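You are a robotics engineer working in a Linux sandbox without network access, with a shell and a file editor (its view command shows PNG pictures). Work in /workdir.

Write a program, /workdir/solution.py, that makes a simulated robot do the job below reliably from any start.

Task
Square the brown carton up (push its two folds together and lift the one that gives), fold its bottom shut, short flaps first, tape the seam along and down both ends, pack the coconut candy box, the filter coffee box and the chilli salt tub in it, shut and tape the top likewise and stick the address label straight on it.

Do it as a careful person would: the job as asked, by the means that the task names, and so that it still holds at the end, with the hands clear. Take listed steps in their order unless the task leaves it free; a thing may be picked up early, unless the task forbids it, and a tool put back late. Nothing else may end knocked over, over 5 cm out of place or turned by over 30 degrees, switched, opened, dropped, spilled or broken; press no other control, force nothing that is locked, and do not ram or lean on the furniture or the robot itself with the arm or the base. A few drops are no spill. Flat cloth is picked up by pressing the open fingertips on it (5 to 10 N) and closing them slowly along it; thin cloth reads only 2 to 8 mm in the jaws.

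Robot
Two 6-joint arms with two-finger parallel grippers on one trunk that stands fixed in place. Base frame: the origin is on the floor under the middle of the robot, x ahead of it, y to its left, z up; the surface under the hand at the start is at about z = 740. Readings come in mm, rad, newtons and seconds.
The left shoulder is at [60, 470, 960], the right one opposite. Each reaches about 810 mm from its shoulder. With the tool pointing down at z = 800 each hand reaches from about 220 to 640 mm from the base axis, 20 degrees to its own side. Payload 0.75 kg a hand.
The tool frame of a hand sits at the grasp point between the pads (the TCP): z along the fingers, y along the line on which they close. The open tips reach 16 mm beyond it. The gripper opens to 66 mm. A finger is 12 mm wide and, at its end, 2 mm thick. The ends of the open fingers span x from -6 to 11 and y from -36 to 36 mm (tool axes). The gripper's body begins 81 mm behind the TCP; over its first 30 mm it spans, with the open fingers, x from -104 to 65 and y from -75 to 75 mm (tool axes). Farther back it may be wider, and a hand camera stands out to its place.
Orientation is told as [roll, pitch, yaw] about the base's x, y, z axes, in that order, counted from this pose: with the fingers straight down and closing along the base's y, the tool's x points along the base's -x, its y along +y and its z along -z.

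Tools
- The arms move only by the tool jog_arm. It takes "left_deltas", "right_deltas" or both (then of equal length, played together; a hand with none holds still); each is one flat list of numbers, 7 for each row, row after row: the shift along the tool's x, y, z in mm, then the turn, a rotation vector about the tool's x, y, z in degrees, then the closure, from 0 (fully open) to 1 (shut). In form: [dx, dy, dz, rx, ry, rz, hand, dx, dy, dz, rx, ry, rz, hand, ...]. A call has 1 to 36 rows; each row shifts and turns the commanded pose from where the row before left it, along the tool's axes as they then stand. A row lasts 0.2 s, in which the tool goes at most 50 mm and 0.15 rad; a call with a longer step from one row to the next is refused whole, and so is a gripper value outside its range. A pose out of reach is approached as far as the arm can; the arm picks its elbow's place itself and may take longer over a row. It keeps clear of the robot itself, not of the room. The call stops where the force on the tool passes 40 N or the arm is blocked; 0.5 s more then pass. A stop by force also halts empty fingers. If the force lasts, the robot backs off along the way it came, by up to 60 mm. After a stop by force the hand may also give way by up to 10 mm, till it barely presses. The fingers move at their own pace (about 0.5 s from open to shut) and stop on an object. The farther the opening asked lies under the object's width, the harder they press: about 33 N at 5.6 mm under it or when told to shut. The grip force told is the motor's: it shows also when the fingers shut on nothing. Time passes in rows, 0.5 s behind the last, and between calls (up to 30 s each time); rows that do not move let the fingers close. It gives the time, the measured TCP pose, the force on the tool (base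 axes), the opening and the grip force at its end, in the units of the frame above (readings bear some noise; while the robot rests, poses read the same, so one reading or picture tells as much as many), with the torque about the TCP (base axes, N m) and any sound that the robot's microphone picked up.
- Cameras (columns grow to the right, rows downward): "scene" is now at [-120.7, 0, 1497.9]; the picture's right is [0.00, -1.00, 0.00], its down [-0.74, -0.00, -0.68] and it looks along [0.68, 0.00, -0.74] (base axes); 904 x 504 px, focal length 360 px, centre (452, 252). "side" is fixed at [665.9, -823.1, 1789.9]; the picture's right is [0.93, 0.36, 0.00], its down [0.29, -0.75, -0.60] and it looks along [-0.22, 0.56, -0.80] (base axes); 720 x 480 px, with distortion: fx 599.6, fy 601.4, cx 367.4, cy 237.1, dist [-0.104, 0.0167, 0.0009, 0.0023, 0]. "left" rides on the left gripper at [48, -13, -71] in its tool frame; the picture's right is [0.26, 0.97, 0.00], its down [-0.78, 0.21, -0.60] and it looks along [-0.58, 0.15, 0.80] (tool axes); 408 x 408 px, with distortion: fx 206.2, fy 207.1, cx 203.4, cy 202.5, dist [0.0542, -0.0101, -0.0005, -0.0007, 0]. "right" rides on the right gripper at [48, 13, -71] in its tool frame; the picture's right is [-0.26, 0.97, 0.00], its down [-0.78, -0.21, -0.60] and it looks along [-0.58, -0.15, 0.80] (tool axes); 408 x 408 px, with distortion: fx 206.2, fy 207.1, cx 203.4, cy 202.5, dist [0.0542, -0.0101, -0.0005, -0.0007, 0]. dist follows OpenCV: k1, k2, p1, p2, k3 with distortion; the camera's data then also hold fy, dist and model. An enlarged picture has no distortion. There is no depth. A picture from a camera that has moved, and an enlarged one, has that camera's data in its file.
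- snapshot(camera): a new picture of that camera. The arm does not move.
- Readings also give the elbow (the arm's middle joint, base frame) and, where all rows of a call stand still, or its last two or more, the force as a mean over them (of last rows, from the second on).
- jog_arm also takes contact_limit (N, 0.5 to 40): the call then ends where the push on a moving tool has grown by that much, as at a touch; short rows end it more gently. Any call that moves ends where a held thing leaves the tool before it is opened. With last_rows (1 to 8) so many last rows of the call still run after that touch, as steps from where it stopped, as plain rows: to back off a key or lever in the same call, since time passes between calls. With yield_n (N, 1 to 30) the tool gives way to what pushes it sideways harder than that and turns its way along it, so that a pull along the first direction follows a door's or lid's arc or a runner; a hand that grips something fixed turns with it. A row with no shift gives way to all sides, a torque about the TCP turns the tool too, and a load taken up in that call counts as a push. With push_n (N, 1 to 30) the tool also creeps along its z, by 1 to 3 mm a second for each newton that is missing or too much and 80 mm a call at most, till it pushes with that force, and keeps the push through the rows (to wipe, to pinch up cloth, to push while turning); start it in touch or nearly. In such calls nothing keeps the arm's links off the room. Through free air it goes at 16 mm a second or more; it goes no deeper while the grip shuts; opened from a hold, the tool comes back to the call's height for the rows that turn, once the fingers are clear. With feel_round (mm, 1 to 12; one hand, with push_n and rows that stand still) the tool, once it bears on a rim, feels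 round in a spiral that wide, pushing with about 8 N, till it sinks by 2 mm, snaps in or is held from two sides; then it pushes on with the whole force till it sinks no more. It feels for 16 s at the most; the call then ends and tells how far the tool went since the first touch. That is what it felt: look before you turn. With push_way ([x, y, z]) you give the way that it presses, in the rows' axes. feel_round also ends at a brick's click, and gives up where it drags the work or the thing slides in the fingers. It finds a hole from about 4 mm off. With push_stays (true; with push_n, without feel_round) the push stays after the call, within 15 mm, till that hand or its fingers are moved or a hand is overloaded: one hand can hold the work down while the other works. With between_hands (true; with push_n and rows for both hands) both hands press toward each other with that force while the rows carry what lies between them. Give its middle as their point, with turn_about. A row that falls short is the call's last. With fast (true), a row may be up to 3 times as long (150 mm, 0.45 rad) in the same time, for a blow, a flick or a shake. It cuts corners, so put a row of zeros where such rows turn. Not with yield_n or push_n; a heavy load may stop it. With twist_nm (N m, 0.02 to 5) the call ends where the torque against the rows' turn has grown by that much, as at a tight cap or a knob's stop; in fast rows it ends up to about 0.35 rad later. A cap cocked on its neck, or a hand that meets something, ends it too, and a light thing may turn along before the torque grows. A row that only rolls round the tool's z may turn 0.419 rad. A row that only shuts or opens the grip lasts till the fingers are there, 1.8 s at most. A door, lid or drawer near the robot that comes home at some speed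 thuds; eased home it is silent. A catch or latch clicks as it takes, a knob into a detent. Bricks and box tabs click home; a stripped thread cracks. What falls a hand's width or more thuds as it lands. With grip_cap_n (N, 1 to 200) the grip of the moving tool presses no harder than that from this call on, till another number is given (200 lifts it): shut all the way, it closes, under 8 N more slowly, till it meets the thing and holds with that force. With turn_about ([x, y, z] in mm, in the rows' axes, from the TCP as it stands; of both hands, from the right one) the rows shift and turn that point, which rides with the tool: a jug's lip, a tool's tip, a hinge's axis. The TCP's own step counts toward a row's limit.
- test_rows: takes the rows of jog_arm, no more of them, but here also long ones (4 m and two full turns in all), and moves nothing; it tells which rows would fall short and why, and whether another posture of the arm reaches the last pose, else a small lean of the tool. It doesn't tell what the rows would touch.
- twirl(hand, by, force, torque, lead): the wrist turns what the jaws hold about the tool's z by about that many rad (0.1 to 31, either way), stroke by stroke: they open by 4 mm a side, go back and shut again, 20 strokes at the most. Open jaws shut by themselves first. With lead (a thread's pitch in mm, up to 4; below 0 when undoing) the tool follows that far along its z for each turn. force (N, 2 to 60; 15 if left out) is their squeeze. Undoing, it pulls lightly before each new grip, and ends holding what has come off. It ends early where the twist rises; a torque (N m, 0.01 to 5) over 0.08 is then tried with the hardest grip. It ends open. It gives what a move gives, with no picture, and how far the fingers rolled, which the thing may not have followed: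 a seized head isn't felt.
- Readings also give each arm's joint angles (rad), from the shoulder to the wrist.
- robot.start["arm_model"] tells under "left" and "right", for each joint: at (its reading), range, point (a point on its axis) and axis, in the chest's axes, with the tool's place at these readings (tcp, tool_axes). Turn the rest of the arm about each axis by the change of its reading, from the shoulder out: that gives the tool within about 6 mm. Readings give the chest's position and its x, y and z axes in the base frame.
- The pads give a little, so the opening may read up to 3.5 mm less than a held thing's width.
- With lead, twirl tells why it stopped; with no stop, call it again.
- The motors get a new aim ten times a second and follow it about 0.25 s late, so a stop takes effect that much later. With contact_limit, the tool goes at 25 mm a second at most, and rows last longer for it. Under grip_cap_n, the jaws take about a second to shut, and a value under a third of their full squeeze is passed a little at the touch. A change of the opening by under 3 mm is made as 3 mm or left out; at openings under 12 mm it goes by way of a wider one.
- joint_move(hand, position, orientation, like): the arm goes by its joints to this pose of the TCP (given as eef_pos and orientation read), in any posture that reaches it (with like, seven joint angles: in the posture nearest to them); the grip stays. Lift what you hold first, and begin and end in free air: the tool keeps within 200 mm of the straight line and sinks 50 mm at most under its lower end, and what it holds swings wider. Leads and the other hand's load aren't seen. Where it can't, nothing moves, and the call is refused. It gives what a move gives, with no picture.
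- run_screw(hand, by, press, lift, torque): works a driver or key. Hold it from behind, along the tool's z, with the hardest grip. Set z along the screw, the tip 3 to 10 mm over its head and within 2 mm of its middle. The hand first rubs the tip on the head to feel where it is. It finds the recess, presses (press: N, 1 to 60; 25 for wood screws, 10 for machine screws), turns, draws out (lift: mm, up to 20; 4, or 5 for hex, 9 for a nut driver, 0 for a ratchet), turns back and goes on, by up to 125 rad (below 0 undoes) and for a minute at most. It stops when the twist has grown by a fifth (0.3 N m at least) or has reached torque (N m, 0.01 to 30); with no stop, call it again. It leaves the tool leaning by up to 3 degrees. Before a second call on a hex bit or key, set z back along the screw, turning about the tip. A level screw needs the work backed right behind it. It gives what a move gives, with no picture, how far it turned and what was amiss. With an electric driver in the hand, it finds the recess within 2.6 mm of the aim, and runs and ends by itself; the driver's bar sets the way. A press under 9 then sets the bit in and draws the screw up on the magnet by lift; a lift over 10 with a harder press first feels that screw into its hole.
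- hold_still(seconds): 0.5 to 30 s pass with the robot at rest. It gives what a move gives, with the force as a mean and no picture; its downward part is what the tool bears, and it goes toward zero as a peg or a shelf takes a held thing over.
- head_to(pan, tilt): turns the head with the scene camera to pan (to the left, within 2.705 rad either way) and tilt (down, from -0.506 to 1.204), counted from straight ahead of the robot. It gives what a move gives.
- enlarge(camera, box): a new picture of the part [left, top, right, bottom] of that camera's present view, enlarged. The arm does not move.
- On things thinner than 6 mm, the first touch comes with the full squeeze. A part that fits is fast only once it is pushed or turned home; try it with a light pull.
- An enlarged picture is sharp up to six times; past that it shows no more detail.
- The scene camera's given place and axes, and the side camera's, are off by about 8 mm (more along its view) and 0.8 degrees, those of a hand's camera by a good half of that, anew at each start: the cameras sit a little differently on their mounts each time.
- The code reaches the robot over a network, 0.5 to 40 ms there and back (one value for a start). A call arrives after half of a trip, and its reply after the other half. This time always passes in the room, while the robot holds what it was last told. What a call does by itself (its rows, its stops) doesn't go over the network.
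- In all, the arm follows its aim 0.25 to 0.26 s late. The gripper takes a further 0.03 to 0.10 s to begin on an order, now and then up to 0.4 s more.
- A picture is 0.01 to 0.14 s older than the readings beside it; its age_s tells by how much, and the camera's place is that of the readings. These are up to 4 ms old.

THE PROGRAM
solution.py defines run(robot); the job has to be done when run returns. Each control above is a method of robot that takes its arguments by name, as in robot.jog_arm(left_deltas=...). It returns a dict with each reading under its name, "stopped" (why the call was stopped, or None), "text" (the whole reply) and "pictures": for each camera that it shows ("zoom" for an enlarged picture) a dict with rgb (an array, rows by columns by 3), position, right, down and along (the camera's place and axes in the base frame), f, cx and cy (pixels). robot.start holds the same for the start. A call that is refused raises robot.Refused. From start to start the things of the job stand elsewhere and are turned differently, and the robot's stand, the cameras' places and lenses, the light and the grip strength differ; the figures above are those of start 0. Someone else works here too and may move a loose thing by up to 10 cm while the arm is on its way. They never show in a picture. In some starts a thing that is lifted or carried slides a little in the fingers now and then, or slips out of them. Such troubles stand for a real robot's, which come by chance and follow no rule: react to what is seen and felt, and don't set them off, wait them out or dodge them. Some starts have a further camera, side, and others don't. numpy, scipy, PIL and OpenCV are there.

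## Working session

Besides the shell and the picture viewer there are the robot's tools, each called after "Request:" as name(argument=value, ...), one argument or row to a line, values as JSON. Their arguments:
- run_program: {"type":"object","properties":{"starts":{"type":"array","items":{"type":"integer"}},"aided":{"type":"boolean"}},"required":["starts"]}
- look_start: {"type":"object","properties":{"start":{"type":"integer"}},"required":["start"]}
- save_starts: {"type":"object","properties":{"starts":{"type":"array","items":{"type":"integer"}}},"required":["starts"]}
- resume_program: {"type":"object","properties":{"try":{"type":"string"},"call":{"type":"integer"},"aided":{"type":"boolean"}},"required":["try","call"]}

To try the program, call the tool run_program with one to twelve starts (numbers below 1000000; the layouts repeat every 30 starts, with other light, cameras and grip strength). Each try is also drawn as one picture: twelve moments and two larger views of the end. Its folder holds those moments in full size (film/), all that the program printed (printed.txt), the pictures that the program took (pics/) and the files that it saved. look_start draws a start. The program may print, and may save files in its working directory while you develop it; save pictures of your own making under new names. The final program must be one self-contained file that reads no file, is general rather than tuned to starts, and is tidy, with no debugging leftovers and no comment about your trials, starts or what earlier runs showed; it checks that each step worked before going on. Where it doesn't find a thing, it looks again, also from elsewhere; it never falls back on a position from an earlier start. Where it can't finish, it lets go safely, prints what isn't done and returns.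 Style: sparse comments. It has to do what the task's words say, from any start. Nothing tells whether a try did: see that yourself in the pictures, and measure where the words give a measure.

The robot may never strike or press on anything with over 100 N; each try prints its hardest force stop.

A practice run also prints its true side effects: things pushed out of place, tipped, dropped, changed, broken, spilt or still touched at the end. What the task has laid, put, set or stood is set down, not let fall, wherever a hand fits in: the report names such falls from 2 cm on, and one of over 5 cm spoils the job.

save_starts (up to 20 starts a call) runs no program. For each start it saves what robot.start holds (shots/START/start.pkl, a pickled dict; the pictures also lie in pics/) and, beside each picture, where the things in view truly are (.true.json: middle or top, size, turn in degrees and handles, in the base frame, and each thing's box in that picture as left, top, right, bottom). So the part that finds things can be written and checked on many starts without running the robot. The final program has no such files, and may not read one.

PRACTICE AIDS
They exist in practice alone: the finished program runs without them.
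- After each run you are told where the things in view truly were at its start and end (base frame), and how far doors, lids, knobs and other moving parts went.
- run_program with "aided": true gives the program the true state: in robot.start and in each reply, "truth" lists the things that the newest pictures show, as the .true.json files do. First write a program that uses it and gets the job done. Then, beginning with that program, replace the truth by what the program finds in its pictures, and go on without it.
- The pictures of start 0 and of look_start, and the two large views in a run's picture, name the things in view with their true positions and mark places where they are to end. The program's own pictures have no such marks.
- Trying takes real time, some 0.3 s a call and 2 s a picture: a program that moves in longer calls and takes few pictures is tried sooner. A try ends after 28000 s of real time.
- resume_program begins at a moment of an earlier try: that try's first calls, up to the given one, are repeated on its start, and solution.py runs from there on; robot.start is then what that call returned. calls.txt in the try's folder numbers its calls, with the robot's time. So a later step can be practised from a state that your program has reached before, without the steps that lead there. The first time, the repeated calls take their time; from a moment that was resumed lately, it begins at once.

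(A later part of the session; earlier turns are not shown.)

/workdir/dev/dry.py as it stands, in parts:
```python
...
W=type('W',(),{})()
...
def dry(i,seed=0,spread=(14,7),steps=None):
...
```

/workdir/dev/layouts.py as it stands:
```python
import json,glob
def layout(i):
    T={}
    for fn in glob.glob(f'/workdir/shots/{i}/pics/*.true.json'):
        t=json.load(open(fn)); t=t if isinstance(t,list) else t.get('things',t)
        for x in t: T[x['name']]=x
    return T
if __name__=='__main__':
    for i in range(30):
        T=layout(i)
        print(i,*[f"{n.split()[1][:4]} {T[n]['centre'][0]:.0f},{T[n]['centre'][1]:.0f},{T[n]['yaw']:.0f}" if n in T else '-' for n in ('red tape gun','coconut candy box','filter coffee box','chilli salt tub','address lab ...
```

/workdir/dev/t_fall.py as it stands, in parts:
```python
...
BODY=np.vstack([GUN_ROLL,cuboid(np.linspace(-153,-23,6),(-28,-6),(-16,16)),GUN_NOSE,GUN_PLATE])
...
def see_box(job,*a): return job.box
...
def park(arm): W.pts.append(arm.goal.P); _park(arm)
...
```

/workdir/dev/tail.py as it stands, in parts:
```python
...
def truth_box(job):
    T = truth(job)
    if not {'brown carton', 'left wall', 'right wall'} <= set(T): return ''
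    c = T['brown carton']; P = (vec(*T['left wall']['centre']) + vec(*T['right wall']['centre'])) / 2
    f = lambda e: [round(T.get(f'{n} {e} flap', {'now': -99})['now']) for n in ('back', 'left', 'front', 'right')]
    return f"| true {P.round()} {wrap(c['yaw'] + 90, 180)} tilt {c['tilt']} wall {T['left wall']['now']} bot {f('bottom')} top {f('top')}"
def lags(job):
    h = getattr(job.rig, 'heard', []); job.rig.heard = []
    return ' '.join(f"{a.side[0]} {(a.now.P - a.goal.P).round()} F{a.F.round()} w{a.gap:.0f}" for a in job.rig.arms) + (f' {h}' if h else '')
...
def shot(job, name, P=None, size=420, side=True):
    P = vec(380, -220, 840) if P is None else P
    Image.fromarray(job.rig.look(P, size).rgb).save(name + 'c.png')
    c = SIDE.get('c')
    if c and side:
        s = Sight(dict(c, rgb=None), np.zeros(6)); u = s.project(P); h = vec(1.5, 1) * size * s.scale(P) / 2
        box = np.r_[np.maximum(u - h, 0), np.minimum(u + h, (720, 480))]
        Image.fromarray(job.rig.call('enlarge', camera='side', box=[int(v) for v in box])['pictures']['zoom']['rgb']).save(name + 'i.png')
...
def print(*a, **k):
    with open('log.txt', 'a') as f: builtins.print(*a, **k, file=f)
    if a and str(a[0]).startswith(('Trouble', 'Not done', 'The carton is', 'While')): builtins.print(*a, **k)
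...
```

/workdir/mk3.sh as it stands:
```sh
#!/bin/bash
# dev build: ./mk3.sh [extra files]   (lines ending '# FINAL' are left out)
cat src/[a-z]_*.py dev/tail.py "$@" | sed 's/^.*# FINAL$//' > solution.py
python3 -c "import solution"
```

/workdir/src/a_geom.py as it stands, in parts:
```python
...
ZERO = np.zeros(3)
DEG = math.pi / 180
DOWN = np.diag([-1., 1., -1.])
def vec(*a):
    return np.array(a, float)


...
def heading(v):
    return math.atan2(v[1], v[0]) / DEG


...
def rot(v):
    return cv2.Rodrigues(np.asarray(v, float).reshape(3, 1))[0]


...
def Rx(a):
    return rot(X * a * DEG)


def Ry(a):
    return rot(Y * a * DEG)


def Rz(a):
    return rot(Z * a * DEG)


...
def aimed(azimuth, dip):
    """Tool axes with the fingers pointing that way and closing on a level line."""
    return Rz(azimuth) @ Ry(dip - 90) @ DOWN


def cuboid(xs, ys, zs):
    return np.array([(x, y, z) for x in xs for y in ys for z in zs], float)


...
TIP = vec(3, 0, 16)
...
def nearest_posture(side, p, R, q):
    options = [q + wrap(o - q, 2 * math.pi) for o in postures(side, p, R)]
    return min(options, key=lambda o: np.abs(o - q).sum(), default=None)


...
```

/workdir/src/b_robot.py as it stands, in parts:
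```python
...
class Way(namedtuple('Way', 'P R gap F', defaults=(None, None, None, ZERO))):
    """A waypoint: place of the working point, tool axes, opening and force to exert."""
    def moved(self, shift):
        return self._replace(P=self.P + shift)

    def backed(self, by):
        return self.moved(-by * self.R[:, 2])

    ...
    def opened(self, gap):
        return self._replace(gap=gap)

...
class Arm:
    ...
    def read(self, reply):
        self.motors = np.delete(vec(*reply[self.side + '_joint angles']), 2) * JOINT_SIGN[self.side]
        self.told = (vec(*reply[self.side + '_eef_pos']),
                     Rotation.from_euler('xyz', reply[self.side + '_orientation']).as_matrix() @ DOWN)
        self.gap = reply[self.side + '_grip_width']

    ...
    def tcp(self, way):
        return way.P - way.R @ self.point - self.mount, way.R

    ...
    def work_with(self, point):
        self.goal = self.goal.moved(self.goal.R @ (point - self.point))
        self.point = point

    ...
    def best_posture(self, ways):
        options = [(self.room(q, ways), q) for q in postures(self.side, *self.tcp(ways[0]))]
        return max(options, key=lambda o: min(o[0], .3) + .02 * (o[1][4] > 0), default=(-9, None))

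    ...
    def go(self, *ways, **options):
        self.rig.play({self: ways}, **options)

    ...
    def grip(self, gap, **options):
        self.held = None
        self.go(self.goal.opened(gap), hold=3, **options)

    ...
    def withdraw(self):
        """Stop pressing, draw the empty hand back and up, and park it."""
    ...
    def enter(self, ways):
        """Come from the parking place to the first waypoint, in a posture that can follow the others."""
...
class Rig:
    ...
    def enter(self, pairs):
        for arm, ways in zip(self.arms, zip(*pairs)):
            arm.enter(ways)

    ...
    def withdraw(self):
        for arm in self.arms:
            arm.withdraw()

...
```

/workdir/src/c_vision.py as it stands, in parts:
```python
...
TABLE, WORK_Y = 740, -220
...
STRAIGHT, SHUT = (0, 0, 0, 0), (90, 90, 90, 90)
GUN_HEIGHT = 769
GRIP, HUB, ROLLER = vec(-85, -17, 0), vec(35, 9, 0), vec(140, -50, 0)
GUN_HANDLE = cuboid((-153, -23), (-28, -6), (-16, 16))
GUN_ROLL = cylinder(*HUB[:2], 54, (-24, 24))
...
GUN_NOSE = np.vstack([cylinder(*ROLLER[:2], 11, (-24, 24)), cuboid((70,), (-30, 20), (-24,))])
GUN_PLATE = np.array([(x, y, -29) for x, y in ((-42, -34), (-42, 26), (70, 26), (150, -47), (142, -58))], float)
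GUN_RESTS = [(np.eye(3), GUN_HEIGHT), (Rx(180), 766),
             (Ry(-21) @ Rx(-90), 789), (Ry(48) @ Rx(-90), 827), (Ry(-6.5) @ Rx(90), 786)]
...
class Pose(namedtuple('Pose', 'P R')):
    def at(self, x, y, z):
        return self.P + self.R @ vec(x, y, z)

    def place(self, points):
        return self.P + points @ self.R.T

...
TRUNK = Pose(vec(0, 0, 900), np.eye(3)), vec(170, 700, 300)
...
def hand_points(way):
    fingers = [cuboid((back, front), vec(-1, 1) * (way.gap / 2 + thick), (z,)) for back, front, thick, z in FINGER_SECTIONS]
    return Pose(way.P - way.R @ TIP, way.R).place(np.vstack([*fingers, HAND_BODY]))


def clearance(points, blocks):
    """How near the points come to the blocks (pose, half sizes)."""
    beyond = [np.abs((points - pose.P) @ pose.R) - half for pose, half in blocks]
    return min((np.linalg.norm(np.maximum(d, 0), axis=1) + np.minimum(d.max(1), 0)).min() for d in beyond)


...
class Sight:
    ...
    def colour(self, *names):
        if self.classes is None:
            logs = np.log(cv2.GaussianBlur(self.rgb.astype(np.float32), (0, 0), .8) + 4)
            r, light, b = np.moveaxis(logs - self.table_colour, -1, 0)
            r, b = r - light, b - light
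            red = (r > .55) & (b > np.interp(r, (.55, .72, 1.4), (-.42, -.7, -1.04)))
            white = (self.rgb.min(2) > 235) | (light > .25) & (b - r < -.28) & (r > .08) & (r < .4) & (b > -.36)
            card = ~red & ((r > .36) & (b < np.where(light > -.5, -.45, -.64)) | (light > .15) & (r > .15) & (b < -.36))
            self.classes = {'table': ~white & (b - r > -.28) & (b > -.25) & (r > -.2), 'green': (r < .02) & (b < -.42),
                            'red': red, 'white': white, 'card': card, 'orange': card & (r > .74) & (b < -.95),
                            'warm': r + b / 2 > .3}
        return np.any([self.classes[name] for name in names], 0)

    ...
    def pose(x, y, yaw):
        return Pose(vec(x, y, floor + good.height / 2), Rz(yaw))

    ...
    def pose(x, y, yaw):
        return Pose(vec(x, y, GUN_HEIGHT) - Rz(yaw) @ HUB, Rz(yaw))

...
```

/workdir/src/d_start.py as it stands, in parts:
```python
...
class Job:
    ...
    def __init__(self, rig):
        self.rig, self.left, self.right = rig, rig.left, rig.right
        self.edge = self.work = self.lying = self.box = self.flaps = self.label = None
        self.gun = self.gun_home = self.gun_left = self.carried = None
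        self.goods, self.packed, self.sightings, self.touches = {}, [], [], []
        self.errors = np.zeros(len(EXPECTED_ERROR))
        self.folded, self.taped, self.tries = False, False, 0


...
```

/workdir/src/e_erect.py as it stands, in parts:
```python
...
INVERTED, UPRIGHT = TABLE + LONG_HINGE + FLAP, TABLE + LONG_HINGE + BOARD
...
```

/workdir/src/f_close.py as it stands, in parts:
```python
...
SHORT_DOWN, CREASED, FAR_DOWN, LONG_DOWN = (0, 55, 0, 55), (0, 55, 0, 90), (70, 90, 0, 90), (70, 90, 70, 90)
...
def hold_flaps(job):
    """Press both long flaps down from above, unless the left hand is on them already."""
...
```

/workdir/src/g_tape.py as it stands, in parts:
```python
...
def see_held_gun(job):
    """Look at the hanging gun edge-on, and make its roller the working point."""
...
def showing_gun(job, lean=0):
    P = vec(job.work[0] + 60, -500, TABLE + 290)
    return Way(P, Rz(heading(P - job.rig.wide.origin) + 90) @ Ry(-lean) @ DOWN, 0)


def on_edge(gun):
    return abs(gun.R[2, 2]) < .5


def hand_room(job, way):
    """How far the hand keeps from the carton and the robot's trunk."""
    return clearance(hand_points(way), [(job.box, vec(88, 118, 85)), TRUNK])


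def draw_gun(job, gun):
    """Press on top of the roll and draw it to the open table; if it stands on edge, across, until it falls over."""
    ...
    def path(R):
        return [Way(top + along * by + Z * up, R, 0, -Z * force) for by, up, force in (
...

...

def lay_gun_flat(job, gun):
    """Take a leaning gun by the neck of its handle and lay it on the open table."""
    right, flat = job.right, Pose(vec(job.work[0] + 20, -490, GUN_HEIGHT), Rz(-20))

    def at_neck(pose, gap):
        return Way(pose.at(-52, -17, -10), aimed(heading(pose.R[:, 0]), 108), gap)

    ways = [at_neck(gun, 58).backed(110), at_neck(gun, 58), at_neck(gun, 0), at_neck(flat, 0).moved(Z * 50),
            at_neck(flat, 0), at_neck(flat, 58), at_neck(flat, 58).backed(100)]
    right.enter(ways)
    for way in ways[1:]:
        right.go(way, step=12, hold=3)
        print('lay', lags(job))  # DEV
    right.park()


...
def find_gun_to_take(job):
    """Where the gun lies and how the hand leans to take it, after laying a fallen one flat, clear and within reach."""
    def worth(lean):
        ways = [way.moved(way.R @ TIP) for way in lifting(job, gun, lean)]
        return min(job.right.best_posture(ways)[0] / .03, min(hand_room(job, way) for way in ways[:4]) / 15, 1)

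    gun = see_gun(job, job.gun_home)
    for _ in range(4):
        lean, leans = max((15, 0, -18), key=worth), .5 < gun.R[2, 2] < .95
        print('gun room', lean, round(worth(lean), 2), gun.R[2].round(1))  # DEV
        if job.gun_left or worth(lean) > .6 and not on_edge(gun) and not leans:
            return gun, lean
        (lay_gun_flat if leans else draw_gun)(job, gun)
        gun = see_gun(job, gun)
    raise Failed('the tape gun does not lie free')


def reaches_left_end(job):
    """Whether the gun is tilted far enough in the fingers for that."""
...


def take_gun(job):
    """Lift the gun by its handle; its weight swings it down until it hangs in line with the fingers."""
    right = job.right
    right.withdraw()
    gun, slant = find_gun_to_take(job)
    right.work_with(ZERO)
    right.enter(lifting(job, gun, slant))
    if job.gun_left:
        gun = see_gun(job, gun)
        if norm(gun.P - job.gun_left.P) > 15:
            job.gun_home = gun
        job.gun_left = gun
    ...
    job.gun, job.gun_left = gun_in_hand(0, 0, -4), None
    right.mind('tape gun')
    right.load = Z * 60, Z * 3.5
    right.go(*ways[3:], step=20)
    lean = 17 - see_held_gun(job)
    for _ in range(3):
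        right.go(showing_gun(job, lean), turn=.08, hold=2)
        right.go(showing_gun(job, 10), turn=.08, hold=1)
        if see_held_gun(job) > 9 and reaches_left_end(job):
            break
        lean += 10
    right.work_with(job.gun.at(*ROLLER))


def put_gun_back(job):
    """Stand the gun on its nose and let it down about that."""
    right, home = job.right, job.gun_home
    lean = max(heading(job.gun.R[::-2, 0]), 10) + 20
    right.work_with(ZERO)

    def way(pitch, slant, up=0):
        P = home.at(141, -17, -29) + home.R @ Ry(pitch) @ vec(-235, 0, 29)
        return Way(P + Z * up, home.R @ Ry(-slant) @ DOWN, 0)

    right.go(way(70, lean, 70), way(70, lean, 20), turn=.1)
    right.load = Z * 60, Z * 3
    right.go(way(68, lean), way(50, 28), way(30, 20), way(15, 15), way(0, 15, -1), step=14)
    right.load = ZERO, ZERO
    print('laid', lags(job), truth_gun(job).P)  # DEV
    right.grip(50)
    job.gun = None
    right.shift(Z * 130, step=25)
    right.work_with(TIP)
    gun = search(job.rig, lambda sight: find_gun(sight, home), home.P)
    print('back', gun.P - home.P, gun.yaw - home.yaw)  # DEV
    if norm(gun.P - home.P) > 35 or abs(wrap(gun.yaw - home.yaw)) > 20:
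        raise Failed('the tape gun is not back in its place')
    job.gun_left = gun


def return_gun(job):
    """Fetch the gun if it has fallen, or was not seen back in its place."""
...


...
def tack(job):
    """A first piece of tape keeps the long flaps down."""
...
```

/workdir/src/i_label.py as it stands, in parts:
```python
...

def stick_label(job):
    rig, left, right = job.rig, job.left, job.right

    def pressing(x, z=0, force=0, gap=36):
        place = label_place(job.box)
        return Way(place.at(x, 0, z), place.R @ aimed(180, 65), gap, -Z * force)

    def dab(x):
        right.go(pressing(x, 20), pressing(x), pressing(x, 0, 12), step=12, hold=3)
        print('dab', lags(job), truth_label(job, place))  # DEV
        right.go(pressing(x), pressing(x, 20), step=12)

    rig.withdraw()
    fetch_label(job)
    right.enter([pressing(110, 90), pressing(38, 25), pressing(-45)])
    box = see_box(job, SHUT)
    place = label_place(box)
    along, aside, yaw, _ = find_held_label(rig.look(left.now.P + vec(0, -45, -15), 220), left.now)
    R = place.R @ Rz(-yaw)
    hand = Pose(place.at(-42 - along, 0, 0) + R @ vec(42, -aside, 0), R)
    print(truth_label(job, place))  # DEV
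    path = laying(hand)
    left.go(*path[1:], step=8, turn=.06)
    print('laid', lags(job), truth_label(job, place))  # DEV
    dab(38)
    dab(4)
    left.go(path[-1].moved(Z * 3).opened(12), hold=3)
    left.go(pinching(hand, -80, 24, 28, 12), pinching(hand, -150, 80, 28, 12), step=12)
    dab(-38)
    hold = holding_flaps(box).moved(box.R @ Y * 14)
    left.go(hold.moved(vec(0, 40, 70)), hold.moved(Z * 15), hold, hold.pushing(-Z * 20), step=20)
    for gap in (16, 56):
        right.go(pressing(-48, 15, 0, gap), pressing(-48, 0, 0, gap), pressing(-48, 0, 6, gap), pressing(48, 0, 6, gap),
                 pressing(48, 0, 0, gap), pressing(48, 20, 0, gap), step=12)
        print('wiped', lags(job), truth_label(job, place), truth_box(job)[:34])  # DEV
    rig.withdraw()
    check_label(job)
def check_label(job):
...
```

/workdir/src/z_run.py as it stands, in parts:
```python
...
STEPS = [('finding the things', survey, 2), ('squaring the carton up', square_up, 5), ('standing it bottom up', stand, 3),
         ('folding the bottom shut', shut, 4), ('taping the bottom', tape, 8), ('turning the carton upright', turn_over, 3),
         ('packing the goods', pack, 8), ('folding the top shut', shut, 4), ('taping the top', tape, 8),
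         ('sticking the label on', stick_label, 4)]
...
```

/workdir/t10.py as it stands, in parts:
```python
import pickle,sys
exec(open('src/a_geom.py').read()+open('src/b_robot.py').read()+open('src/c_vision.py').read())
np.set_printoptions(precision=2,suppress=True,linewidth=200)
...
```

```bash
cd /workdir && for f in $(grep -l "gun room.* 0\]" runs/*/log.txt); do echo "== $f"; grep -h "gun room\|^TRUE\|Trouble\|Not done\|The carton is\|DROP" $f | cut -c1-170; done | head -150; grep -l "lie free" runs/*/printed.txt; grep -c "tape gun has slipped" runs/{092,097,098,103,107,112,116,118,125}_*/printed.txt | grep -v ":0"
```

```text
== runs/095_start2/log.txt
gun room 166 [0 0 1]
DROP at [362 -528 819]
Trouble taping the bottom: the tape gun has slipped out of the fingers.
TRUE 256 none [348.3 -436.7 827]
gun room 21 [-0.7 -0.7 0]
TRUE 266 none [295.6 -453.7 769]
gun room 25 [0 0 1]
Trouble taping the bottom: a pose is out of reach.
TRUE 292 none [298.5 -454.7 769]
gun room 23 [0 0 1]
Trouble taping the bottom: a pose is out of reach.
TRUE 317 none [190.3 -374 789]
gun room 27 [0.4 -0.9 0]
Trouble taping the bottom: a pose is out of reach.
TRUE 343 none [295.7 -452.2 769]
gun room 22 [0 0 1]
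Trouble taping the bottom: a pose is out of reach.
TRUE 368 none [189.7 -372.7 789]
gun room 26 [0.4 -0.9 0]
Trouble taping the bottom: a pose is out of reach.
Not done: taping the bottom, putting the tape gun down, turning the carton upright, packing the goods, folding the top shut, taping the top, sticking the label on, puttin
== runs/095_start20/log.txt
gun room 82 [0 0 1]
DROP at [370 -219 952]
gun room 88 [0 0 1]
DROP at [358 -398 886]
Trouble taping the top: the tape gun has slipped out of the fingers.
TRUE 597 none [284.2 -349.1 827]
gun room 7 [-0.7 -0.7 0]
TRUE 618 none None
Trouble taping the top: the tape gun is not seen.
TRUE 637 none [256.5 -415.2 827]
gun room 35 [-0.7 -0.7 0]
Trouble taping the top: a pose is out of reach.
TRUE 662 none [257.3 -414.9 827]
gun room 35 [-0.7 -0.7 0]
Trouble taping the top: a pose is out of reach.
TRUE 687 none [256.1 -416.8 827]
gun room 37 [-0.7 -0.7 0]
Trouble taping the top: a pose is out of reach.
TRUE 712 none [255.4 -418.3 827]
gun room 38 [-0.7 -0.7 0]
Trouble taping the top: a pose is out of reach.
Not done: taping the top, sticking the label on, putting the tape gun back.
== runs/096_start10/log.txt
gun room 93 [0 0 1]
DROP at [361 -470 934]
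Trouble taping the bottom: the tape gun has slipped out of the fingers.
Trouble taping the bottom: stopped in row 3 (right hand): the force on the tool passed its limit at 40 N (the readings are from after the stop); the commanded pose is now
TRUE 298 none [374.9 -421 827]
gun room 3 [-0.7 -0.7 0]
TRUE 308 none [469 -419.7 827]
gun room 3 [-0.7 -0.7 0]
TRUE 318 none [384.9 -453.6 769]
gun room 13 [0 0 1]
gun room 100 [0 0 1]
DROP at [364 -216 874]
The carton is packed, taped and labelled.
== runs/096_start13/log.txt
gun room 85 [0 0 1]
DROP at [361 -215 956]
gun room 82 [0 0 1]
DROP at [363 -577 1023]
Trouble taping the top: the tape gun has slipped out of the fingers.
TRUE 564 none [362.7 -627.2 789]
gun room 65 [0.4 -0.9 0]
TRUE 574 none [406.4 -649.6 769]
gun room 126 [0 0 1]
The carton is packed, taped and labelled.
== runs/096_start17/log.txt
gun room 132 [0 0 1]
DROP at [431 -516 1027]
held gun [-15 249 3.5] 0.76 [-119.2 -41 463.2] Trouble taping the bottom: the tape gun is not seen in the hand.
TRUE 247 none [433.2 -493.5 766]
gun room 70 [0 0 -1]
gun room 145 [0 0 1]
DROP at [425 -500 1030]
Trouble taping the top: the tape gun has slipped out of the fingers.
TRUE 595 none [386.6 -613.5 789]
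gun room 91 [0.4 -0.9 0]
TRUE 605 none [431.1 -639.9 769]
gun room 146 [0 0 1]
The carton is packed, taped and labelled.
== runs/096_start2/log.txt
gun room 147 [0 0 1]
DROP at [425 -500 1030]
Trouble taping the bottom: the tape gun has slipped out of the fingers.
TRUE 248 none [425.4 -472.2 766]
gun room 87 [0 0 -1]
gun room 138 [0 0 1]
DROP at [364 -284 851]
Trouble taping the top: the tape gun has slipped out of the fingers.
TRUE 613 none [325 -478.4 789]
gun room -7 [0.4 -0.9 0]
TRUE 623 none [406.8 -459.3 789]
gun room -16 [0.4 -0.9 0]
TRUE 633 none [364.4 -496.1 769]
gun room 10 [0 0 1]
The carton is packed, taped and labelled.
== runs/096_start27/log.txt
gun room 106 [0 0 1]
DROP at [368 -462 933]
Trouble taping the bottom: the tape gun has slipped out of the fingers.
Trouble taping the bottom: stopped in row 3 (right hand): the force on the tool passed its limit at 47 N (the readings are from after the stop); the commanded pose is now
TRUE 286 none [365.4 -458.5 789]
gun room -24 [0.4 -0.9 0]
TRUE 296 none [325.2 -499.3 769]
gun room 3 [0 0 1]
TRUE 306 none [410.6 -520.9 769]
gun room 37 [0 0 1]
gun room 113 [0 0 1]
DROP at [461 -527 947]
Trouble taping the top: the tape gun has slipped out of the fingers.
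TRUE 653 none [474.6 -553.9 769]
gun room 126 [0 0 1]
The carton is packed, taped and labelled.
== runs/100_start12/log.txt
gun room 86 [0 0 1]
Trouble taping the bottom: leaned.
gun room -19 [0.4 -0.9 0]
gun room -24 [0.4 -0.9 0]
gun room -24 [0.4 -0.9 0]
gun room -55 [-0.3 -0.4 0.9]
Trouble taping the bottom: a pose is out of reach.
gun room -55 [-0.3 -0.4 0.9]
Trouble taping the bottom: a pose is out of reach.
gun room -55 [-0.3 -0.4 0.9]
Trouble taping the bottom: a pose is out of reach.
gun room -54 [-0.3 -0.4 0.9]
Trouble taping the bottom: a pose is out of reach.
Not done: taping the bottom, turning the carton upright, packing the goods, folding the top shut, taping the top, sticking the label on.
== runs/100_start20/log.txt
gun room 82 [0 0 1]
Trouble taping the bottom: leaned.
gun room -34 [0.4 -0.9 0]
gun room -64 [-0.3 -0.4 0.9]
gun room 35 [0 0 1]
Trouble packing the goods: the left arm has no way through [[477.0, -70.0, 894.0], [495.0, -98.0, 814.0], [499.0, -126.0, 814.0], [485.0, -128.0, 822.0], [451.0, -123.0, 
Trouble packing the goods: the left arm has no way through [[476.0, -71.0, 894.0], [494.0, -98.0, 814.0], [498.0, -126.0, 814.0], [484.0, -128.0, 822.0], [451.0, -123.0, 
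Trouble packing the goods: the left arm has no way through [[476.0, -71.0, 894.0], [494.0, -98.0, 814.0], [498.0, -126.0, 814.0], [484.0, -128.0, 822.0], [451.0, -123.0, 
Trouble packing the goods: the left arm has no way through [[476.0, -71.0, 894.0], [494.0, -98.0, 814.0], [498.0, -126.0, 814.0], [484.0, -128.0, 822.0], [451.0, -123.0, 
Trouble packing the goods: the left arm has no way through [[476.0, -71.0, 894.0], [494.0, -98.0, 814.0], [498.0, -126.0, 814.0], [484.0, -128.0, 822.0], [451.0, -123.0, 
Not done: packing the goods, folding the top shut, taping the top, sticking the label on.
== runs/100_start24/log.txt
gun room 142 [0 0 1]
Trouble taping the bottom: leaned.
gun room -129 [-0.7 -0.7 0]
Trouble taping the bottom: a pose is out of reach.
gun room -131 [-0.7 -0.7 0]
runs/098_start179/printed.txt
runs/100_start7/printed.txt
runs/125_start244/printed.txt
runs/092_start145/printed.txt:2
runs/098_start174/printed.txt:1
runs/098_start179/printed.txt:1
runs/103_start190/printed.txt:1
runs/112_start210/printed.txt:1
runs/112_start213/printed.txt:2
runs/116_start227/printed.txt:1
runs/118_start238/printed.txt:1
runs/125_start244/printed.txt:2
```

```bash
cd /workdir && cat > /tmp/c.py <<'EOF'
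import sys; sys.argv=sys.argv[:1]
exec(open('/workdir/dev/dry.py').read().split("if __name__")[0])
_S=STEPS; STEPS=STEPS[:1]
for i in range(30):
    dry(i); job=W.job; right=job.right; home=job.gun_home; right.work_with(ZERO)
    def way(pitch, slant, up=0):
        P = home.at(141, -17, -29) + home.R @ Ry(pitch) @ vec(-235, 0, 29)
        return Way(P + Z * up, home.R @ Ry(-slant) @ DOWN, 0)
    out=[]
    for lean in (30,35,40,45,50,55,60):
        ways=[showing_gun(job,10),way(70,lean,70),way(70,lean,20),way(68,lean)]
        room,q=right.best_posture(ways); qs=[q]
        for w in ways[1:]: qs.append(nearest_posture('right',*right.tcp(w),qs[-1]))
        out.append(f'{room:.2f}')
    print(i,home.P[:2].round(),round(home.yaw),*out,np.round(qs[1],2) if qs[1] is not None else None)
EOF
python3 /tmp/c.py; grep -h "held gun" runs/12[0-4]_*/log.txt runs/11[3-7]_*/log.txt | cut -c1-60 | awk '{print $3}' | tr -d '[' | sort -n | awk '$1>9' | tr '\n' ' '
```

```text
0 [ 430. -503.] 33 0.65 0.64 0.64 0.62 0.60 0.59 0.57 [-0.3  -0.04  2.03  1.23  0.78 -1.65]
1 [ 422. -534.] 10 0.64 0.65 0.64 0.63 0.60 0.56 0.54 [-0.33 -0.12  2.12  1.24  0.46 -1.48]
2 [ 458. -515.] 33 0.65 0.65 0.64 0.62 0.61 0.59 0.58 [-0.31  0.05  1.91  1.21  0.79 -1.63]
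3 [ 543. -439.] 4 0.61 0.61 0.61 0.59 0.59 0.57 -0.13 [ 0.02  0.2   1.72  0.24  0.18 -0.26]
4 [ 493. -492.] -4 0.61 0.61 0.60 0.59 0.58 0.33 -0.76 [-0.09  0.04  1.93  0.17  0.13 -0.18]
5 [ 505. -522.] -15 0.62 0.61 0.60 0.58 0.55 0.42 0.24 [-0.13  0.08  1.88 -0.69  0.18  0.75]
6 [ 503. -440.] 6 0.61 0.61 0.60 0.60 0.60 0.37 0.06 [ 0.01  0.08  1.88  0.54  0.16 -0.58]
7 [ 468. -553.] 4 0.63 0.64 0.65 0.64 0.60 0.56 0.53 [-0.32  0.02  1.96  1.16  0.36 -1.33]
8 [ 485. -486.] 9 0.62 0.63 0.63 0.63 0.60 0.53 0.48 [-0.13  0.04  1.94  1.07  0.29 -1.2 ]
9 [ 454. -506.] 13 0.63 0.64 0.64 0.63 0.60 0.56 0.53 [-0.22 -0.04  2.02  1.21  0.42 -1.42]
10 [ 483. -491.] 10 0.63 0.63 0.64 0.63 0.60 0.54 0.50 [-0.15  0.03  1.94  1.1   0.32 -1.25]
11 [ 612. -533.] 2 0.00 0.32 0.50 0.63 0.63 0.63 0.55 [-0.18  0.44  1.35  0.54  0.36 -0.61]
12 [ 409. -526.] 10 0.64 0.65 0.64 0.62 0.59 0.56 0.54 [-0.32 -0.17  2.17  1.25  0.44 -1.48]
13 [ 411. -547.] 28 0.65 0.65 0.63 0.62 0.61 0.60 0.59 [-0.44 -0.07  2.06  1.23  0.82 -1.68]
14 [ 412. -511.] 11 0.64 0.64 0.64 0.62 0.59 0.55 0.53 [-0.27 -0.17  2.17  1.24  0.42 -1.45]
15 [ 489. -494.] 7 0.63 0.62 0.63 0.64 0.60 0.53 0.46 [-0.15  0.05  1.92  1.03  0.27 -1.15]
16 [ 476. -529.] 10 0.64 0.65 0.64 0.64 0.61 0.57 0.55 [-0.26  0.04  1.93  1.17  0.41 -1.37]
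17 [ 512. -499.] 28 0.64 0.65 0.64 0.64 0.63 0.60 0.58 [-0.22  0.18  1.74  1.17  0.66 -1.48]
18 [ 485. -458.] 10 0.62 0.62 0.62 0.63 0.59 0.50 0.42 [-0.06  0.03  1.94  0.99  0.24 -1.09]
19 [ 404. -505.] 13 0.64 0.64 0.64 0.62 0.59 0.55 0.53 [-0.26 -0.19  2.19  1.25  0.44 -1.48]
20 [ 548. -461.] 10 0.62 0.62 0.62 0.63 0.63 0.56 0.48 [-0.06  0.22  1.68  0.79  0.28 -0.89]
21 [ 456. -535.] 10 0.64 0.65 0.64 0.63 0.60 0.57 0.55 [-0.3  -0.02  2.    1.21  0.43 -1.43]
22 [ 481. -535.] 11 0.64 0.65 0.64 0.64 0.61 0.58 0.56 [-0.28  0.06  1.91  1.17  0.44 -1.39]
23 [ 467. -495.] 9 0.62 0.63 0.64 0.63 0.59 0.53 0.50 [-0.17 -0.01  2.    1.13  0.31 -1.28]
24 [ 498. -434.] 2 0.61 0.60 0.59 0.58 0.55 0.51 0.02 [ 0.05  0.06  1.91 -0.07  0.13  0.07]
25 [ 476. -513.] -17 0.61 0.61 0.59 0.57 0.53 0.45 0.30 [-0.1  -0.01  1.99 -0.95  0.21  1.04]
26 [ 496. -544.] 9 0.64 0.64 0.65 0.64 0.62 0.58 0.56 [-0.29  0.11  1.85  1.13  0.42 -1.33]
27 [ 559. -538.] -15 0.62 0.61 0.61 0.59 0.57 0.52 0.31 [-0.15  0.25  1.64 -0.45  0.23  0.49]
28 [ 501. -466.] 3 0.62 0.61 0.61 0.60 0.60 0.37 0.10 [-0.05  0.07  1.89  0.58  0.16 -0.63]
29 [ 513. -491.] 16 0.63 0.64 0.64 0.63 0.62 0.59 0.56 [-0.16  0.14  1.8   1.11  0.42 -1.3 ]
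9.5 10 11 11 12 12.2 12.2 12.5 13.5 13.5 14 15 16 17 18 19.2 21 21 21 22.5 23 24.2 24.8 25 25.2 25.5 
```

```bash
cd /workdir && python3 - <<'EOF'
import re
def sub(fn, old, new):
    s=open(fn).read(); assert s.count(old)==1,(fn,old,s.count(old)); open(fn,'w').write(s.replace(old,new))
sub('src/c_vision.py',
"""            white = (self.rgb.min(2) > 235) | (light > .25) & (b - r < -.28) & (r > .08) & (r < .4) & (b > -.36)
""",
"""            bleached = (self.rgb[..., 1] > 230) & (b < -.305)
            white = (self.rgb.min(2) > 235) | (light > .25) & (b - r < -.28) & (r > .08) & (r < .4) & (b > -.36) & ~bleached
""")
sub('src/g_tape.py',"    lean = max(heading(job.gun.R[::-2, 0]), 10) + 20\n","    lean = np.clip(heading(job.gun.R[::-2, 0]), 10, 29) + 20\n")
sub('src/g_tape.py',"def take_gun(job):","def take_gun(job, taping=True):")
sub('src/g_tape.py',"if see_held_gun(job) > 9 and reaches_left_end(job):","if see_held_gun(job) > 9 and (not taping or reaches_left_end(job)):")
sub('src/g_tape.py',"""        take_gun(job)
        put_gun_back(job)

""","""        take_gun(job, taping=False)
        put_gun_back(job)

""")
sub('src/g_tape.py',
'''def lay_gun_flat(job, gun):
    """Take a leaning gun by the neck of its handle and lay it on the open table."""
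    right, flat = job.right, Pose(vec(job.work[0] + 20, -490, GUN_HEIGHT), Rz(-20))

    def at_neck(pose, gap):
        return Way(pose.at(-52, -17, -10), aimed(heading(pose.R[:, 0]), 108), gap)

    ways = [at_neck(gun, 58).backed(110), at_neck(gun, 58), at_neck(gun, 0), at_neck(flat, 0).moved(Z * 50),
            at_neck(flat, 0), at_neck(flat, 58), at_neck(flat, 58).backed(100)]
    right.enter(ways)
    for way in ways[1:]:
        right.go(way, step=12, hold=3)
        print('lay', lags(job))  # DEV
    right.park()
''',
'''def off_trunk(job, gun):
    """Ways to take a leaning gun by the neck of its handle and lay it on the open table."""
    def at_neck(pose, gap):
        return Way(pose.at(-52, -17, -10), aimed(heading(pose.R[:, 0]), 108), gap)

    flat = Pose(vec(job.work[0] + 20, -490, GUN_HEIGHT), Rz(-20))
    return [at_neck(gun, 58).backed(110), at_neck(gun, 58), at_neck(gun, 0), at_neck(flat, 0).moved(Z * 50),
            at_neck(flat, 0), at_neck(flat, 58), at_neck(flat, 58).backed(100)]


def off_edge(job, gun):
    """Ways to take a gun that stands on edge by its handle and lean it over until it falls; none if there is no room."""
    def option(aside, turned):
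        handle = gun.at(*GRIP) - Z * 8
        foot, hub = vec(*handle[:2], TABLE) + aside * 26, gun.at(*HUB) + aside * 78

        def way(angle, gap):
            lean = rot(np.cross(Z, aside) * angle * DEG)
            return Way(foot + lean @ (handle - foot), lean @ Rz(heading(aside) + turned) @ DOWN, gap)

        ways = [way(0, 64).backed(110), way(0, 64), way(0, 0), way(24, 0), way(48, 0), way(48, 52), way(48, 52).backed(110)]
        room = min(clearance(hub[None], [carton_block(job)]) - 45, hub[0] - job.edge, *[hand_room(job, way) for way in ways])
        return min(job.right.best_posture(ways)[0] / .1, room / 15, 1) - .1 * (aside @ gun.R[:, 2]), ways

    options = [option(gun.R[:, 2] * side, turned) for side in (1, -1) for turned in (90, -90)]
    print('off edge', [round(o[0], 1) for o in options])  # DEV
    worth, ways = max(options, key=lambda o: o[0])
    return ways if worth > .5 else None


def lay_gun_flat(job, ways):
    right = job.right
    right.enter(ways)
    try:
        for way in ways[1:]:
            right.go(way, step=12, hold=3)
            print('lay', lags(job))  # DEV
    except Failed:
        right.grip(58)
        raise
    right.park()
''')
sub('src/g_tape.py',
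'''def hand_room(job, way):
    """How far the hand keeps from the carton and the robot's trunk."""
    return clearance(hand_points(way), [(job.box, vec(88, 118, 85)), TRUNK])
''',
'''def carton_block(job):
    return job.box, vec(88, 118, 85)


def hand_room(job, way):
    """How far the hand keeps from the carton and the robot's trunk."""
    return clearance(hand_points(way), [carton_block(job), TRUNK])
''')
sub('src/g_tape.py',
"""        (lay_gun_flat if leans else draw_gun)(job, gun)
""",
"""        if ways := off_trunk(job, gun) if leans else on_edge(gun) and off_edge(job, gun):
            lay_gun_flat(job, ways)
        else:
            draw_gun(job, gun)
""")
sub('src/i_label.py',"def stick_label(job):\n    rig,","def lay_label(job):\n    rig,")
sub('src/i_label.py',"""    left.go(path[-1].moved(Z * 3).opened(12), hold=3)
""","""    left.go(path[-1].moved(Z * 3).opened(12), hold=3)
    job.labelled = True
""")
sub('src/i_label.py',"""    rig.withdraw()
    check_label(job)
""","""    rig.withdraw()
""")
s=open('src/i_label.py').read()
open('src/i_label.py','w').write(s+'''

def stick_label(job):
    if not job.labelled:
        lay_label(job)
    check_label(job)
''')
sub('src/d_start.py',"        self.folded, self.taped, self.tries = False, False, 0\n","        self.folded = self.taped = self.labelled = False\n        self.tries = 0\n")
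EOF
cat > dev/onedge.py <<'EOF'


def stand_on_edge(job, rng):
    right = job.right; right.work_with(ZERO); BODY = np.vstack([GUN_ROLL, GUN_HANDLE, GUN_NOSE])
    for _ in range(600):
        G = Rz(rng.uniform(0, 360)) @ Ry(rng.uniform(25, 55)) @ Rx(rng.choice([90, 90, -90]))
        hub = vec(rng.uniform(370, 500), rng.uniform(-520, -400), 0)
        gun = Pose(vec(*(hub - G @ HUB)[:2], TABLE + 12 - (BODY @ G.T)[:, 2].min()), G)
        R = G @ job.gun.R.T; way = Way(gun.P - R @ job.gun.P, R, 0); ways = [way.moved(Z * 120), way]
        if clearance(gun.place(BODY), [carton_block(job)]) > 8 and hand_room(job, way.moved(R @ TIP)) > 30 and right.room(right.plan, ways) > .3: break
    right.go(*ways, step=25); right.grip(62); job.gun = None; right.load = ZERO, ZERO
    right.go(right.goal.backed(70)); right.withdraw()
    print('STOOD', gun.P.round(), round(heading(G[:, 0])), G[2].round(1))
_tape = tape
ROUND = [0]
def tape(job):
    rng = np.random.default_rng(int(job.gun_home.P[0] * 1000) + job.rig.n)
    if not ROUND[0]:
        hold_flaps(job); see_box(job, SHUT); take_gun(job); tack(job); put_gun_back(job); job.rig.withdraw()
    while ROUND[0] < 4:
        return_gun(job)
        ROUND[0] += 1
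        see_box(job, LONG_DOWN); take_gun(job, False); stand_on_edge(job, rng); shot(job, f'stood{ROUND[0]}', vec(430, -420, 780), 460, False)
    return_gun(job)
    print('ALL BACK', truth_box(job))
_lay = lay_gun_flat
def lay_gun_flat(job, ways):
    _lay(job, ways); shot(job, f'laid{ROUND[0]}_{job.rig.n}', vec(430, -420, 780), 460, False)
STEPS = [(n, tape if f is _tape else f, t) for n, f, t in STEPS]
TRIES = 8
LAST = 5
EOF
grep -n "def hold_flaps" -A22 src/f_close.py; ./mk3.sh dev/onedge.py; sed -n 40,70p dev/t_fall.py
```

```text
111:def hold_flaps(job):
112-    """Press both long flaps down from above, unless the left hand is on them already."""
113-    left = job.left
114-    if left.parked:
115-        box = centred(job, LONG_DOWN)
116-        left.enter([holding_flaps(box, 80).moved(Y * 100), holding_flaps(box, 70), holding_flaps(box)])
117-        left.go(holding_flaps(box, 70))
118-        left.go(holding_flaps(box), holding_flaps(box).pushing(-Z * 14), step=10, hold=1)
119-    if left.now.P[2] - left.goal.P[2] > 10:
120-        raise Failed('the long flaps do not lie flat')
121-
122-
123-def shut(job):
124-    """Fold the flaps in their order, from as far as they are seen to be folded."""
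125-    if not job.folded:
126-        see_box(job, STRAIGHT, *(SHORT_DOWN, FAR_DOWN, LONG_DOWN) * bool(job.tries))
127-        centred(job, job.flaps)
128-        if job.flaps < FAR_DOWN:
129-            fold_short_flaps(job)
130-            see_box(job, SHORT_DOWN)
131-            crease(job)
132-            see_box(job, CREASED)
133-        fold_long_flaps(job)
        except Failed as e:
            res=f'FAIL {[f.function for f in inspect.trace()][1:4]} {str(e)[:28]}'; job.gun=None; job.gun_left=None
            for a in job.rig.arms: a.point=TIP; a.held=None; a.motors=np.r_[PARKED,RESTING]; a.resync()
    bad=[f'{a}.{k}={v:.0f}' for (s,a,k),v in W.notes.items() if k in('box','trunk','arm') and v<0]
    stat[res[:4],bool(bad)]+=1
    if res!='ok' or bad: print(n,'box',job.box.P.round(),'hub',gun.at(*HUB).round(),'yaw',round(heading(gun.R[:,0])),'up',gun.R[2,2].round(),res,W.plan,*bad,flush=True)
print(stat)
```

```bash
cd /workdir && cat > dev/t_edge.py <<'EOF'
import sys,collections; N=int(sys.argv[1]); sys.argv=sys.argv[:1]
exec(open('/workdir/dev/dry.py').read().split("if __name__")[0])
BODY=np.vstack([GUN_ROLL,cuboid(np.linspace(-153,-23,6),(-28,-6),(-16,16)),GUN_NOSE,GUN_PLATE])
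STEPS=STEPS[:1]; stat=collections.Counter(); low=[]; gunhit=[]
for n in range(N):
    dry(n%30); job=W.job; rng=np.random.default_rng(n)
    for _ in range(200):
        job.box=Pose(vec(*job.work[:2]+rng.uniform(-25,15,2),(INVERTED,UPRIGHT)[n//30%2]),Rz(rng.uniform(-12,12)))
        k=rng.choice([2,3,4]); nose=vec(rng.uniform(330,560),rng.uniform(-560,-340),0); rest,h=GUN_RESTS[k]; R=Rz(rng.uniform(0,360))@rest
        gun=Pose(vec(*(nose-R@ROLLER)[:2],h),R); pts=gun.place(BODY)
        if clearance(pts,[carton_block(job)])>0 and gun.at(*HUB)[0]>job.edge+10 and pts[:,0].min()>job.edge-60 and gun.at(*HUB)[1]>-640 and pts[:,0].max()<720: break
    ways=off_edge(job,gun); stat[k,bool(ways)]+=1
    if ways:
        low.append(min(hand_points(w)[:,2].min() for w in ways)-TABLE)
        gunhit.append((k,round(clearance(hand_points(ways[1]),[(Pose(gun.at(*HUB),gun.R@Rz(a)),vec(54,22,26)) for a in (0,45,90,135)]+[(Pose(gun.at(14,-4,-29),gun.R),vec(56,30,2))]))))
    else: print(k,gun.at(*GRIP).round(),gun.at(*HUB).round())
print(sorted(stat.items()),min(low),sorted(set(gunhit),key=lambda o:o[1])[:6])
EOF
time python3 dev/t_edge.py 120
```

```text
2 [ 394. -405.  774.] [ 470. -499.  793.]
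3 [ 401. -562.  902.] [ 425. -505.  795.]
3 [ 637. -265.  902.] [ 609. -319.  795.]
2 [ 406. -697.  774.] [ 402. -576.  793.]
4 [ 295. -712.  759.] [ 341. -605.  799.]
4 [ 505. -267.  759.] [ 499. -383.  799.]
3 [ 513. -368.  902.] [ 491. -424.  795.]
4 [ 632. -359.  759.] [ 534. -422.  799.]
2 [ 505. -335.  774.] [ 447. -442.  793.]
4 [ 639. -365.  759.] [ 569. -458.  799.]
2 [ 500. -333.  774.] [ 476. -452.  793.]
3 [ 349. -431.  902.] [ 392. -474.  795.]
3 [ 661. -298.  902.] [ 623. -346.  795.]
3 [ 605. -346.  902.] [ 546. -361.  795.]
3 [ 630. -425.  902.] [ 576. -397.  795.]
3 [ 643. -574.  902.] [ 583. -565.  795.]
3 [ 428. -539.  902.] [ 446. -481.  795.]
3 [ 330. -408.  902.] [ 387. -430.  795.]
3 [ 613. -497.  902.] [ 576. -449.  795.]
3 [ 633. -309.  902.] [ 593. -354.  795.]
3 [ 369. -397.  902.] [ 430. -393.  795.]
2 [ 562. -323.  774.] [ 465. -395.  793.]
3 [ 528. -236.  902.] [ 532. -297.  795.]
3 [ 502. -324.  902.] [ 468. -375.  795.]
3 [ 455. -401.  902.] [ 486. -453.  795.]
2 [ 485. -386.  774.] [ 406. -478.  793.]
3 [ 476. -553.  902.] [ 497. -496.  795.]
4 [ 338. -385.  759.] [ 447. -428.  799.]
4 [ 511. -151.  759.] [ 492. -266.  799.]
2 [ 492. -678.  774.] [ 529. -563.  793.]
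2 [ 648. -264.  774.] [ 545. -329.  793.]
3 [ 452. -384.  902.] [ 462. -444.  795.]
4 [ 664. -673.  759.] [ 609. -570.  799.]
2 [ 426. -549.  774.] [ 495. -449.  793.]
4 [ 581. -360.  759.] [ 487. -429.  799.]
3 [ 331. -541.  902.] [ 368. -493.  795.]
3 [ 484. -400.  902.] [ 433. -432.  795.]
3 [ 592. -399.  902.] [ 545. -437.  795.]
4 [ 626. -623.  759.] [ 521. -573.  799.]
3 [ 584. -694.  902.] [ 563. -636.  795.]
3 [ 293. -516.  902.] [ 340. -477.  795.]
4 [ 306. -394.  759.] [ 420. -417.  799.]
3 [ 399. -577.  902.] [ 438. -530.  795.]
4 [ 399. -574.  759.] [ 479. -489.  799.]
3 [ 608. -332.  902.] [ 549. -349.  795.]
2 [ 448. -650.  774.] [ 480. -533.  793.]
3 [ 550. -525.  902.] [ 490. -533.  795.]
2 [ 619. -302.  774.] [ 570. -413.  793.]
4 [ 617. -196.  759.] [ 531. -274.  799.]
2 [ 623. -300.  774.] [ 562. -405.  793.]
4 [ 558. -406.  759.] [ 451. -450.  799.]
3 [ 385. -555.  902.] [ 427. -511.  795.]
3 [ 578. -377.  902.] [ 538. -424.  795.]
3 [ 603. -487.  902.] [ 544. -474.  795.]
4 [ 387. -578.  759.] [ 406. -463.  799.]
3 [ 275. -392.  902.] [ 322. -432.  795.]
3 [ 512. -559.  902.] [ 519. -499.  795.]
4 [ 649. -463.  759.] [ 536. -492.  799.]
4 [ 376. -734.  759.] [ 431. -631.  799.]
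2 [ 552. -344.  774.] [ 514. -459.  793.]
3 [ 332. -604.  902.] [ 364. -552.  795.]
3 [ 403. -652.  902.] [ 443. -606.  795.]
2 [ 387. -678.  774.] [ 364. -559.  793.]
3 [ 510. -259.  902.] [ 525. -318.  795.]
3 [ 407. -638.  902.] [ 446. -591.  795.]
3 [ 291. -398.  902.] [ 336. -438.  795.]
4 [ 656. -732.  759.] [ 603. -628.  799.]
2 [ 353. -679.  774.] [ 423. -580.  793.]
3 [ 290. -571.  902.] [ 346. -547.  795.]
3 [ 455. -369.  902.] [ 473. -427.  795.]
3 [ 500. -169.  902.] [ 506. -230.  795.]
3 [ 483. -595.  902.] [ 469. -536.  795.]
3 [ 631. -488.  902.] [ 575. -463.  795.]
3 [ 453. -410.  902.] [ 411. -453.  795.]
4 [ 521. -278.  759.] [ 484. -388.  799.]
4 [ 558. -351.  759.] [ 504. -454.  799.]
[((np.int64(2), False), 15), ((np.int64(2), True), 15), ((np.int64(3), False), 42), ((np.int64(3), True), 10), ((np.int64(4), False), 19), ((np.int64(4), True), 19)] 6.200017159457502 [(np.int64(4), 10), (np.int64(4), 20), (np.int64(2), 27), (np.int64(2), 29), (np.int64(3), 35)]
real	0m3.150s
user	0m3.246s
sys	0m0.075s
```

```bash
cd /workdir && python3 - <<'EOF'
def sub(fn, old, new):
    s=open(fn).read(); assert s.count(old)==1,(fn,old,s.count(old)); open(fn,'w').write(s.replace(old,new))
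s=open('src/g_tape.py').read()
a=s.index('def off_edge'); b=s.index('def lay_gun_flat')
s=s[:a]+'''def off_edge(job, gun):
    """Ways to take a gun that stands on edge by its handle and lean it over until it falls; none if there is no room."""
    handle, over = gun.at(*GRIP) - Z * 8, heading(vec(gun.P[2] - TABLE, 27)) + 14

    def option(aside, turned, slant):
        foot, hub = vec(*handle[:2], TABLE) + aside * 26, gun.at(*HUB) + aside * 78
        R = Rz(heading(gun.R[:, 0])) @ Ry(-slant) @ Rz(turned) @ DOWN

        def way(share, gap):
            lean = rot(np.cross(Z, aside) * over * share * DEG)
            return Way(foot + lean @ (handle - foot), lean @ R, gap)

        ways = [way(0, 64).backed(110), way(0, 64), way(0, 0), way(.5, 0), way(1, 0), way(1, 52), way(1, 52).backed(110)]
        room = min(clearance(hub[None], [carton_block(job)]) - 45, hub[0] - job.edge, *[hand_room(job, way) for way in ways])
        return min(job.right.best_posture(ways)[0] / .2, room / 15, 1) - .1 * (aside @ gun.R[:, 2]) - abs(slant) / 400, ways

    options = [option(gun.R[:, 2] * side, turned, slant) for side in (1, -1) for turned in (0, 180) for slant in (-15, 0, 20, 35)]
    print('off edge', [round(o[0], 1) for o in options])  # DEV
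    worth, ways = max(options, key=lambda o: o[0])
    return ways if worth > .5 else None


'''+s[b:]
open('src/g_tape.py','w').write(s)
EOF
sed -i 's/    else: print(k,gun.at(\*GRIP).round(),gun.at(\*HUB).round())/    elif n<50: print(k,gun.at(*GRIP).round(),gun.at(*HUB).round())/' dev/t_edge.py; time python3 dev/t_edge.py 180
```

```text
3 [ 401. -562.  902.] [ 425. -505.  795.]
3 [ 637. -265.  902.] [ 609. -319.  795.]
4 [ 505. -267.  759.] [ 499. -383.  799.]
3 [ 513. -368.  902.] [ 491. -424.  795.]
4 [ 632. -359.  759.] [ 534. -422.  799.]
2 [ 505. -335.  774.] [ 447. -442.  793.]
4 [ 639. -365.  759.] [ 569. -458.  799.]
2 [ 500. -333.  774.] [ 476. -452.  793.]
3 [ 661. -298.  902.] [ 623. -346.  795.]
3 [ 428. -539.  902.] [ 446. -481.  795.]
3 [ 633. -309.  902.] [ 593. -354.  795.]
3 [ 369. -397.  902.] [ 430. -393.  795.]
3 [ 528. -236.  902.] [ 532. -297.  795.]
3 [ 502. -324.  902.] [ 468. -375.  795.]
2 [ 485. -386.  774.] [ 406. -478.  793.]
4 [ 338. -385.  759.] [ 447. -428.  799.]
4 [ 511. -151.  759.] [ 492. -266.  799.]
[((np.int64(2), False), 11), ((np.int64(2), True), 36), ((np.int64(3), False), 24), ((np.int64(3), True), 52), ((np.int64(4), False), 17), ((np.int64(4), True), 40)] 5.576812661382974 [(np.int64(4), -8), (np.int64(4), -4), (np.int64(2), -3), (np.int64(2), 5), (np.int64(4), 10), (np.int64(4), 20)]
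real	0m13.747s
user	0m13.612s
sys	0m0.143s
```

```bash
cd /workdir && sed -i 's/for slant in (-15, 0, 20, 35)\]/for slant in (0, 20, 35)]/' src/g_tape.py && python3 dev/t_edge.py 180 | tail -1 && ./mk3.sh dev/onedge.py
```

```text
[((np.int64(2), False), 16), ((np.int64(2), True), 31), ((np.int64(3), False), 42), ((np.int64(3), True), 34), ((np.int64(4), False), 20), ((np.int64(4), True), 37)] 5.576812661382974 [(np.int64(4), 10), (np.int64(4), 20), (np.int64(2), 27), (np.int64(2), 29), (np.int64(3), 35), (np.int64(3), 36)]
```

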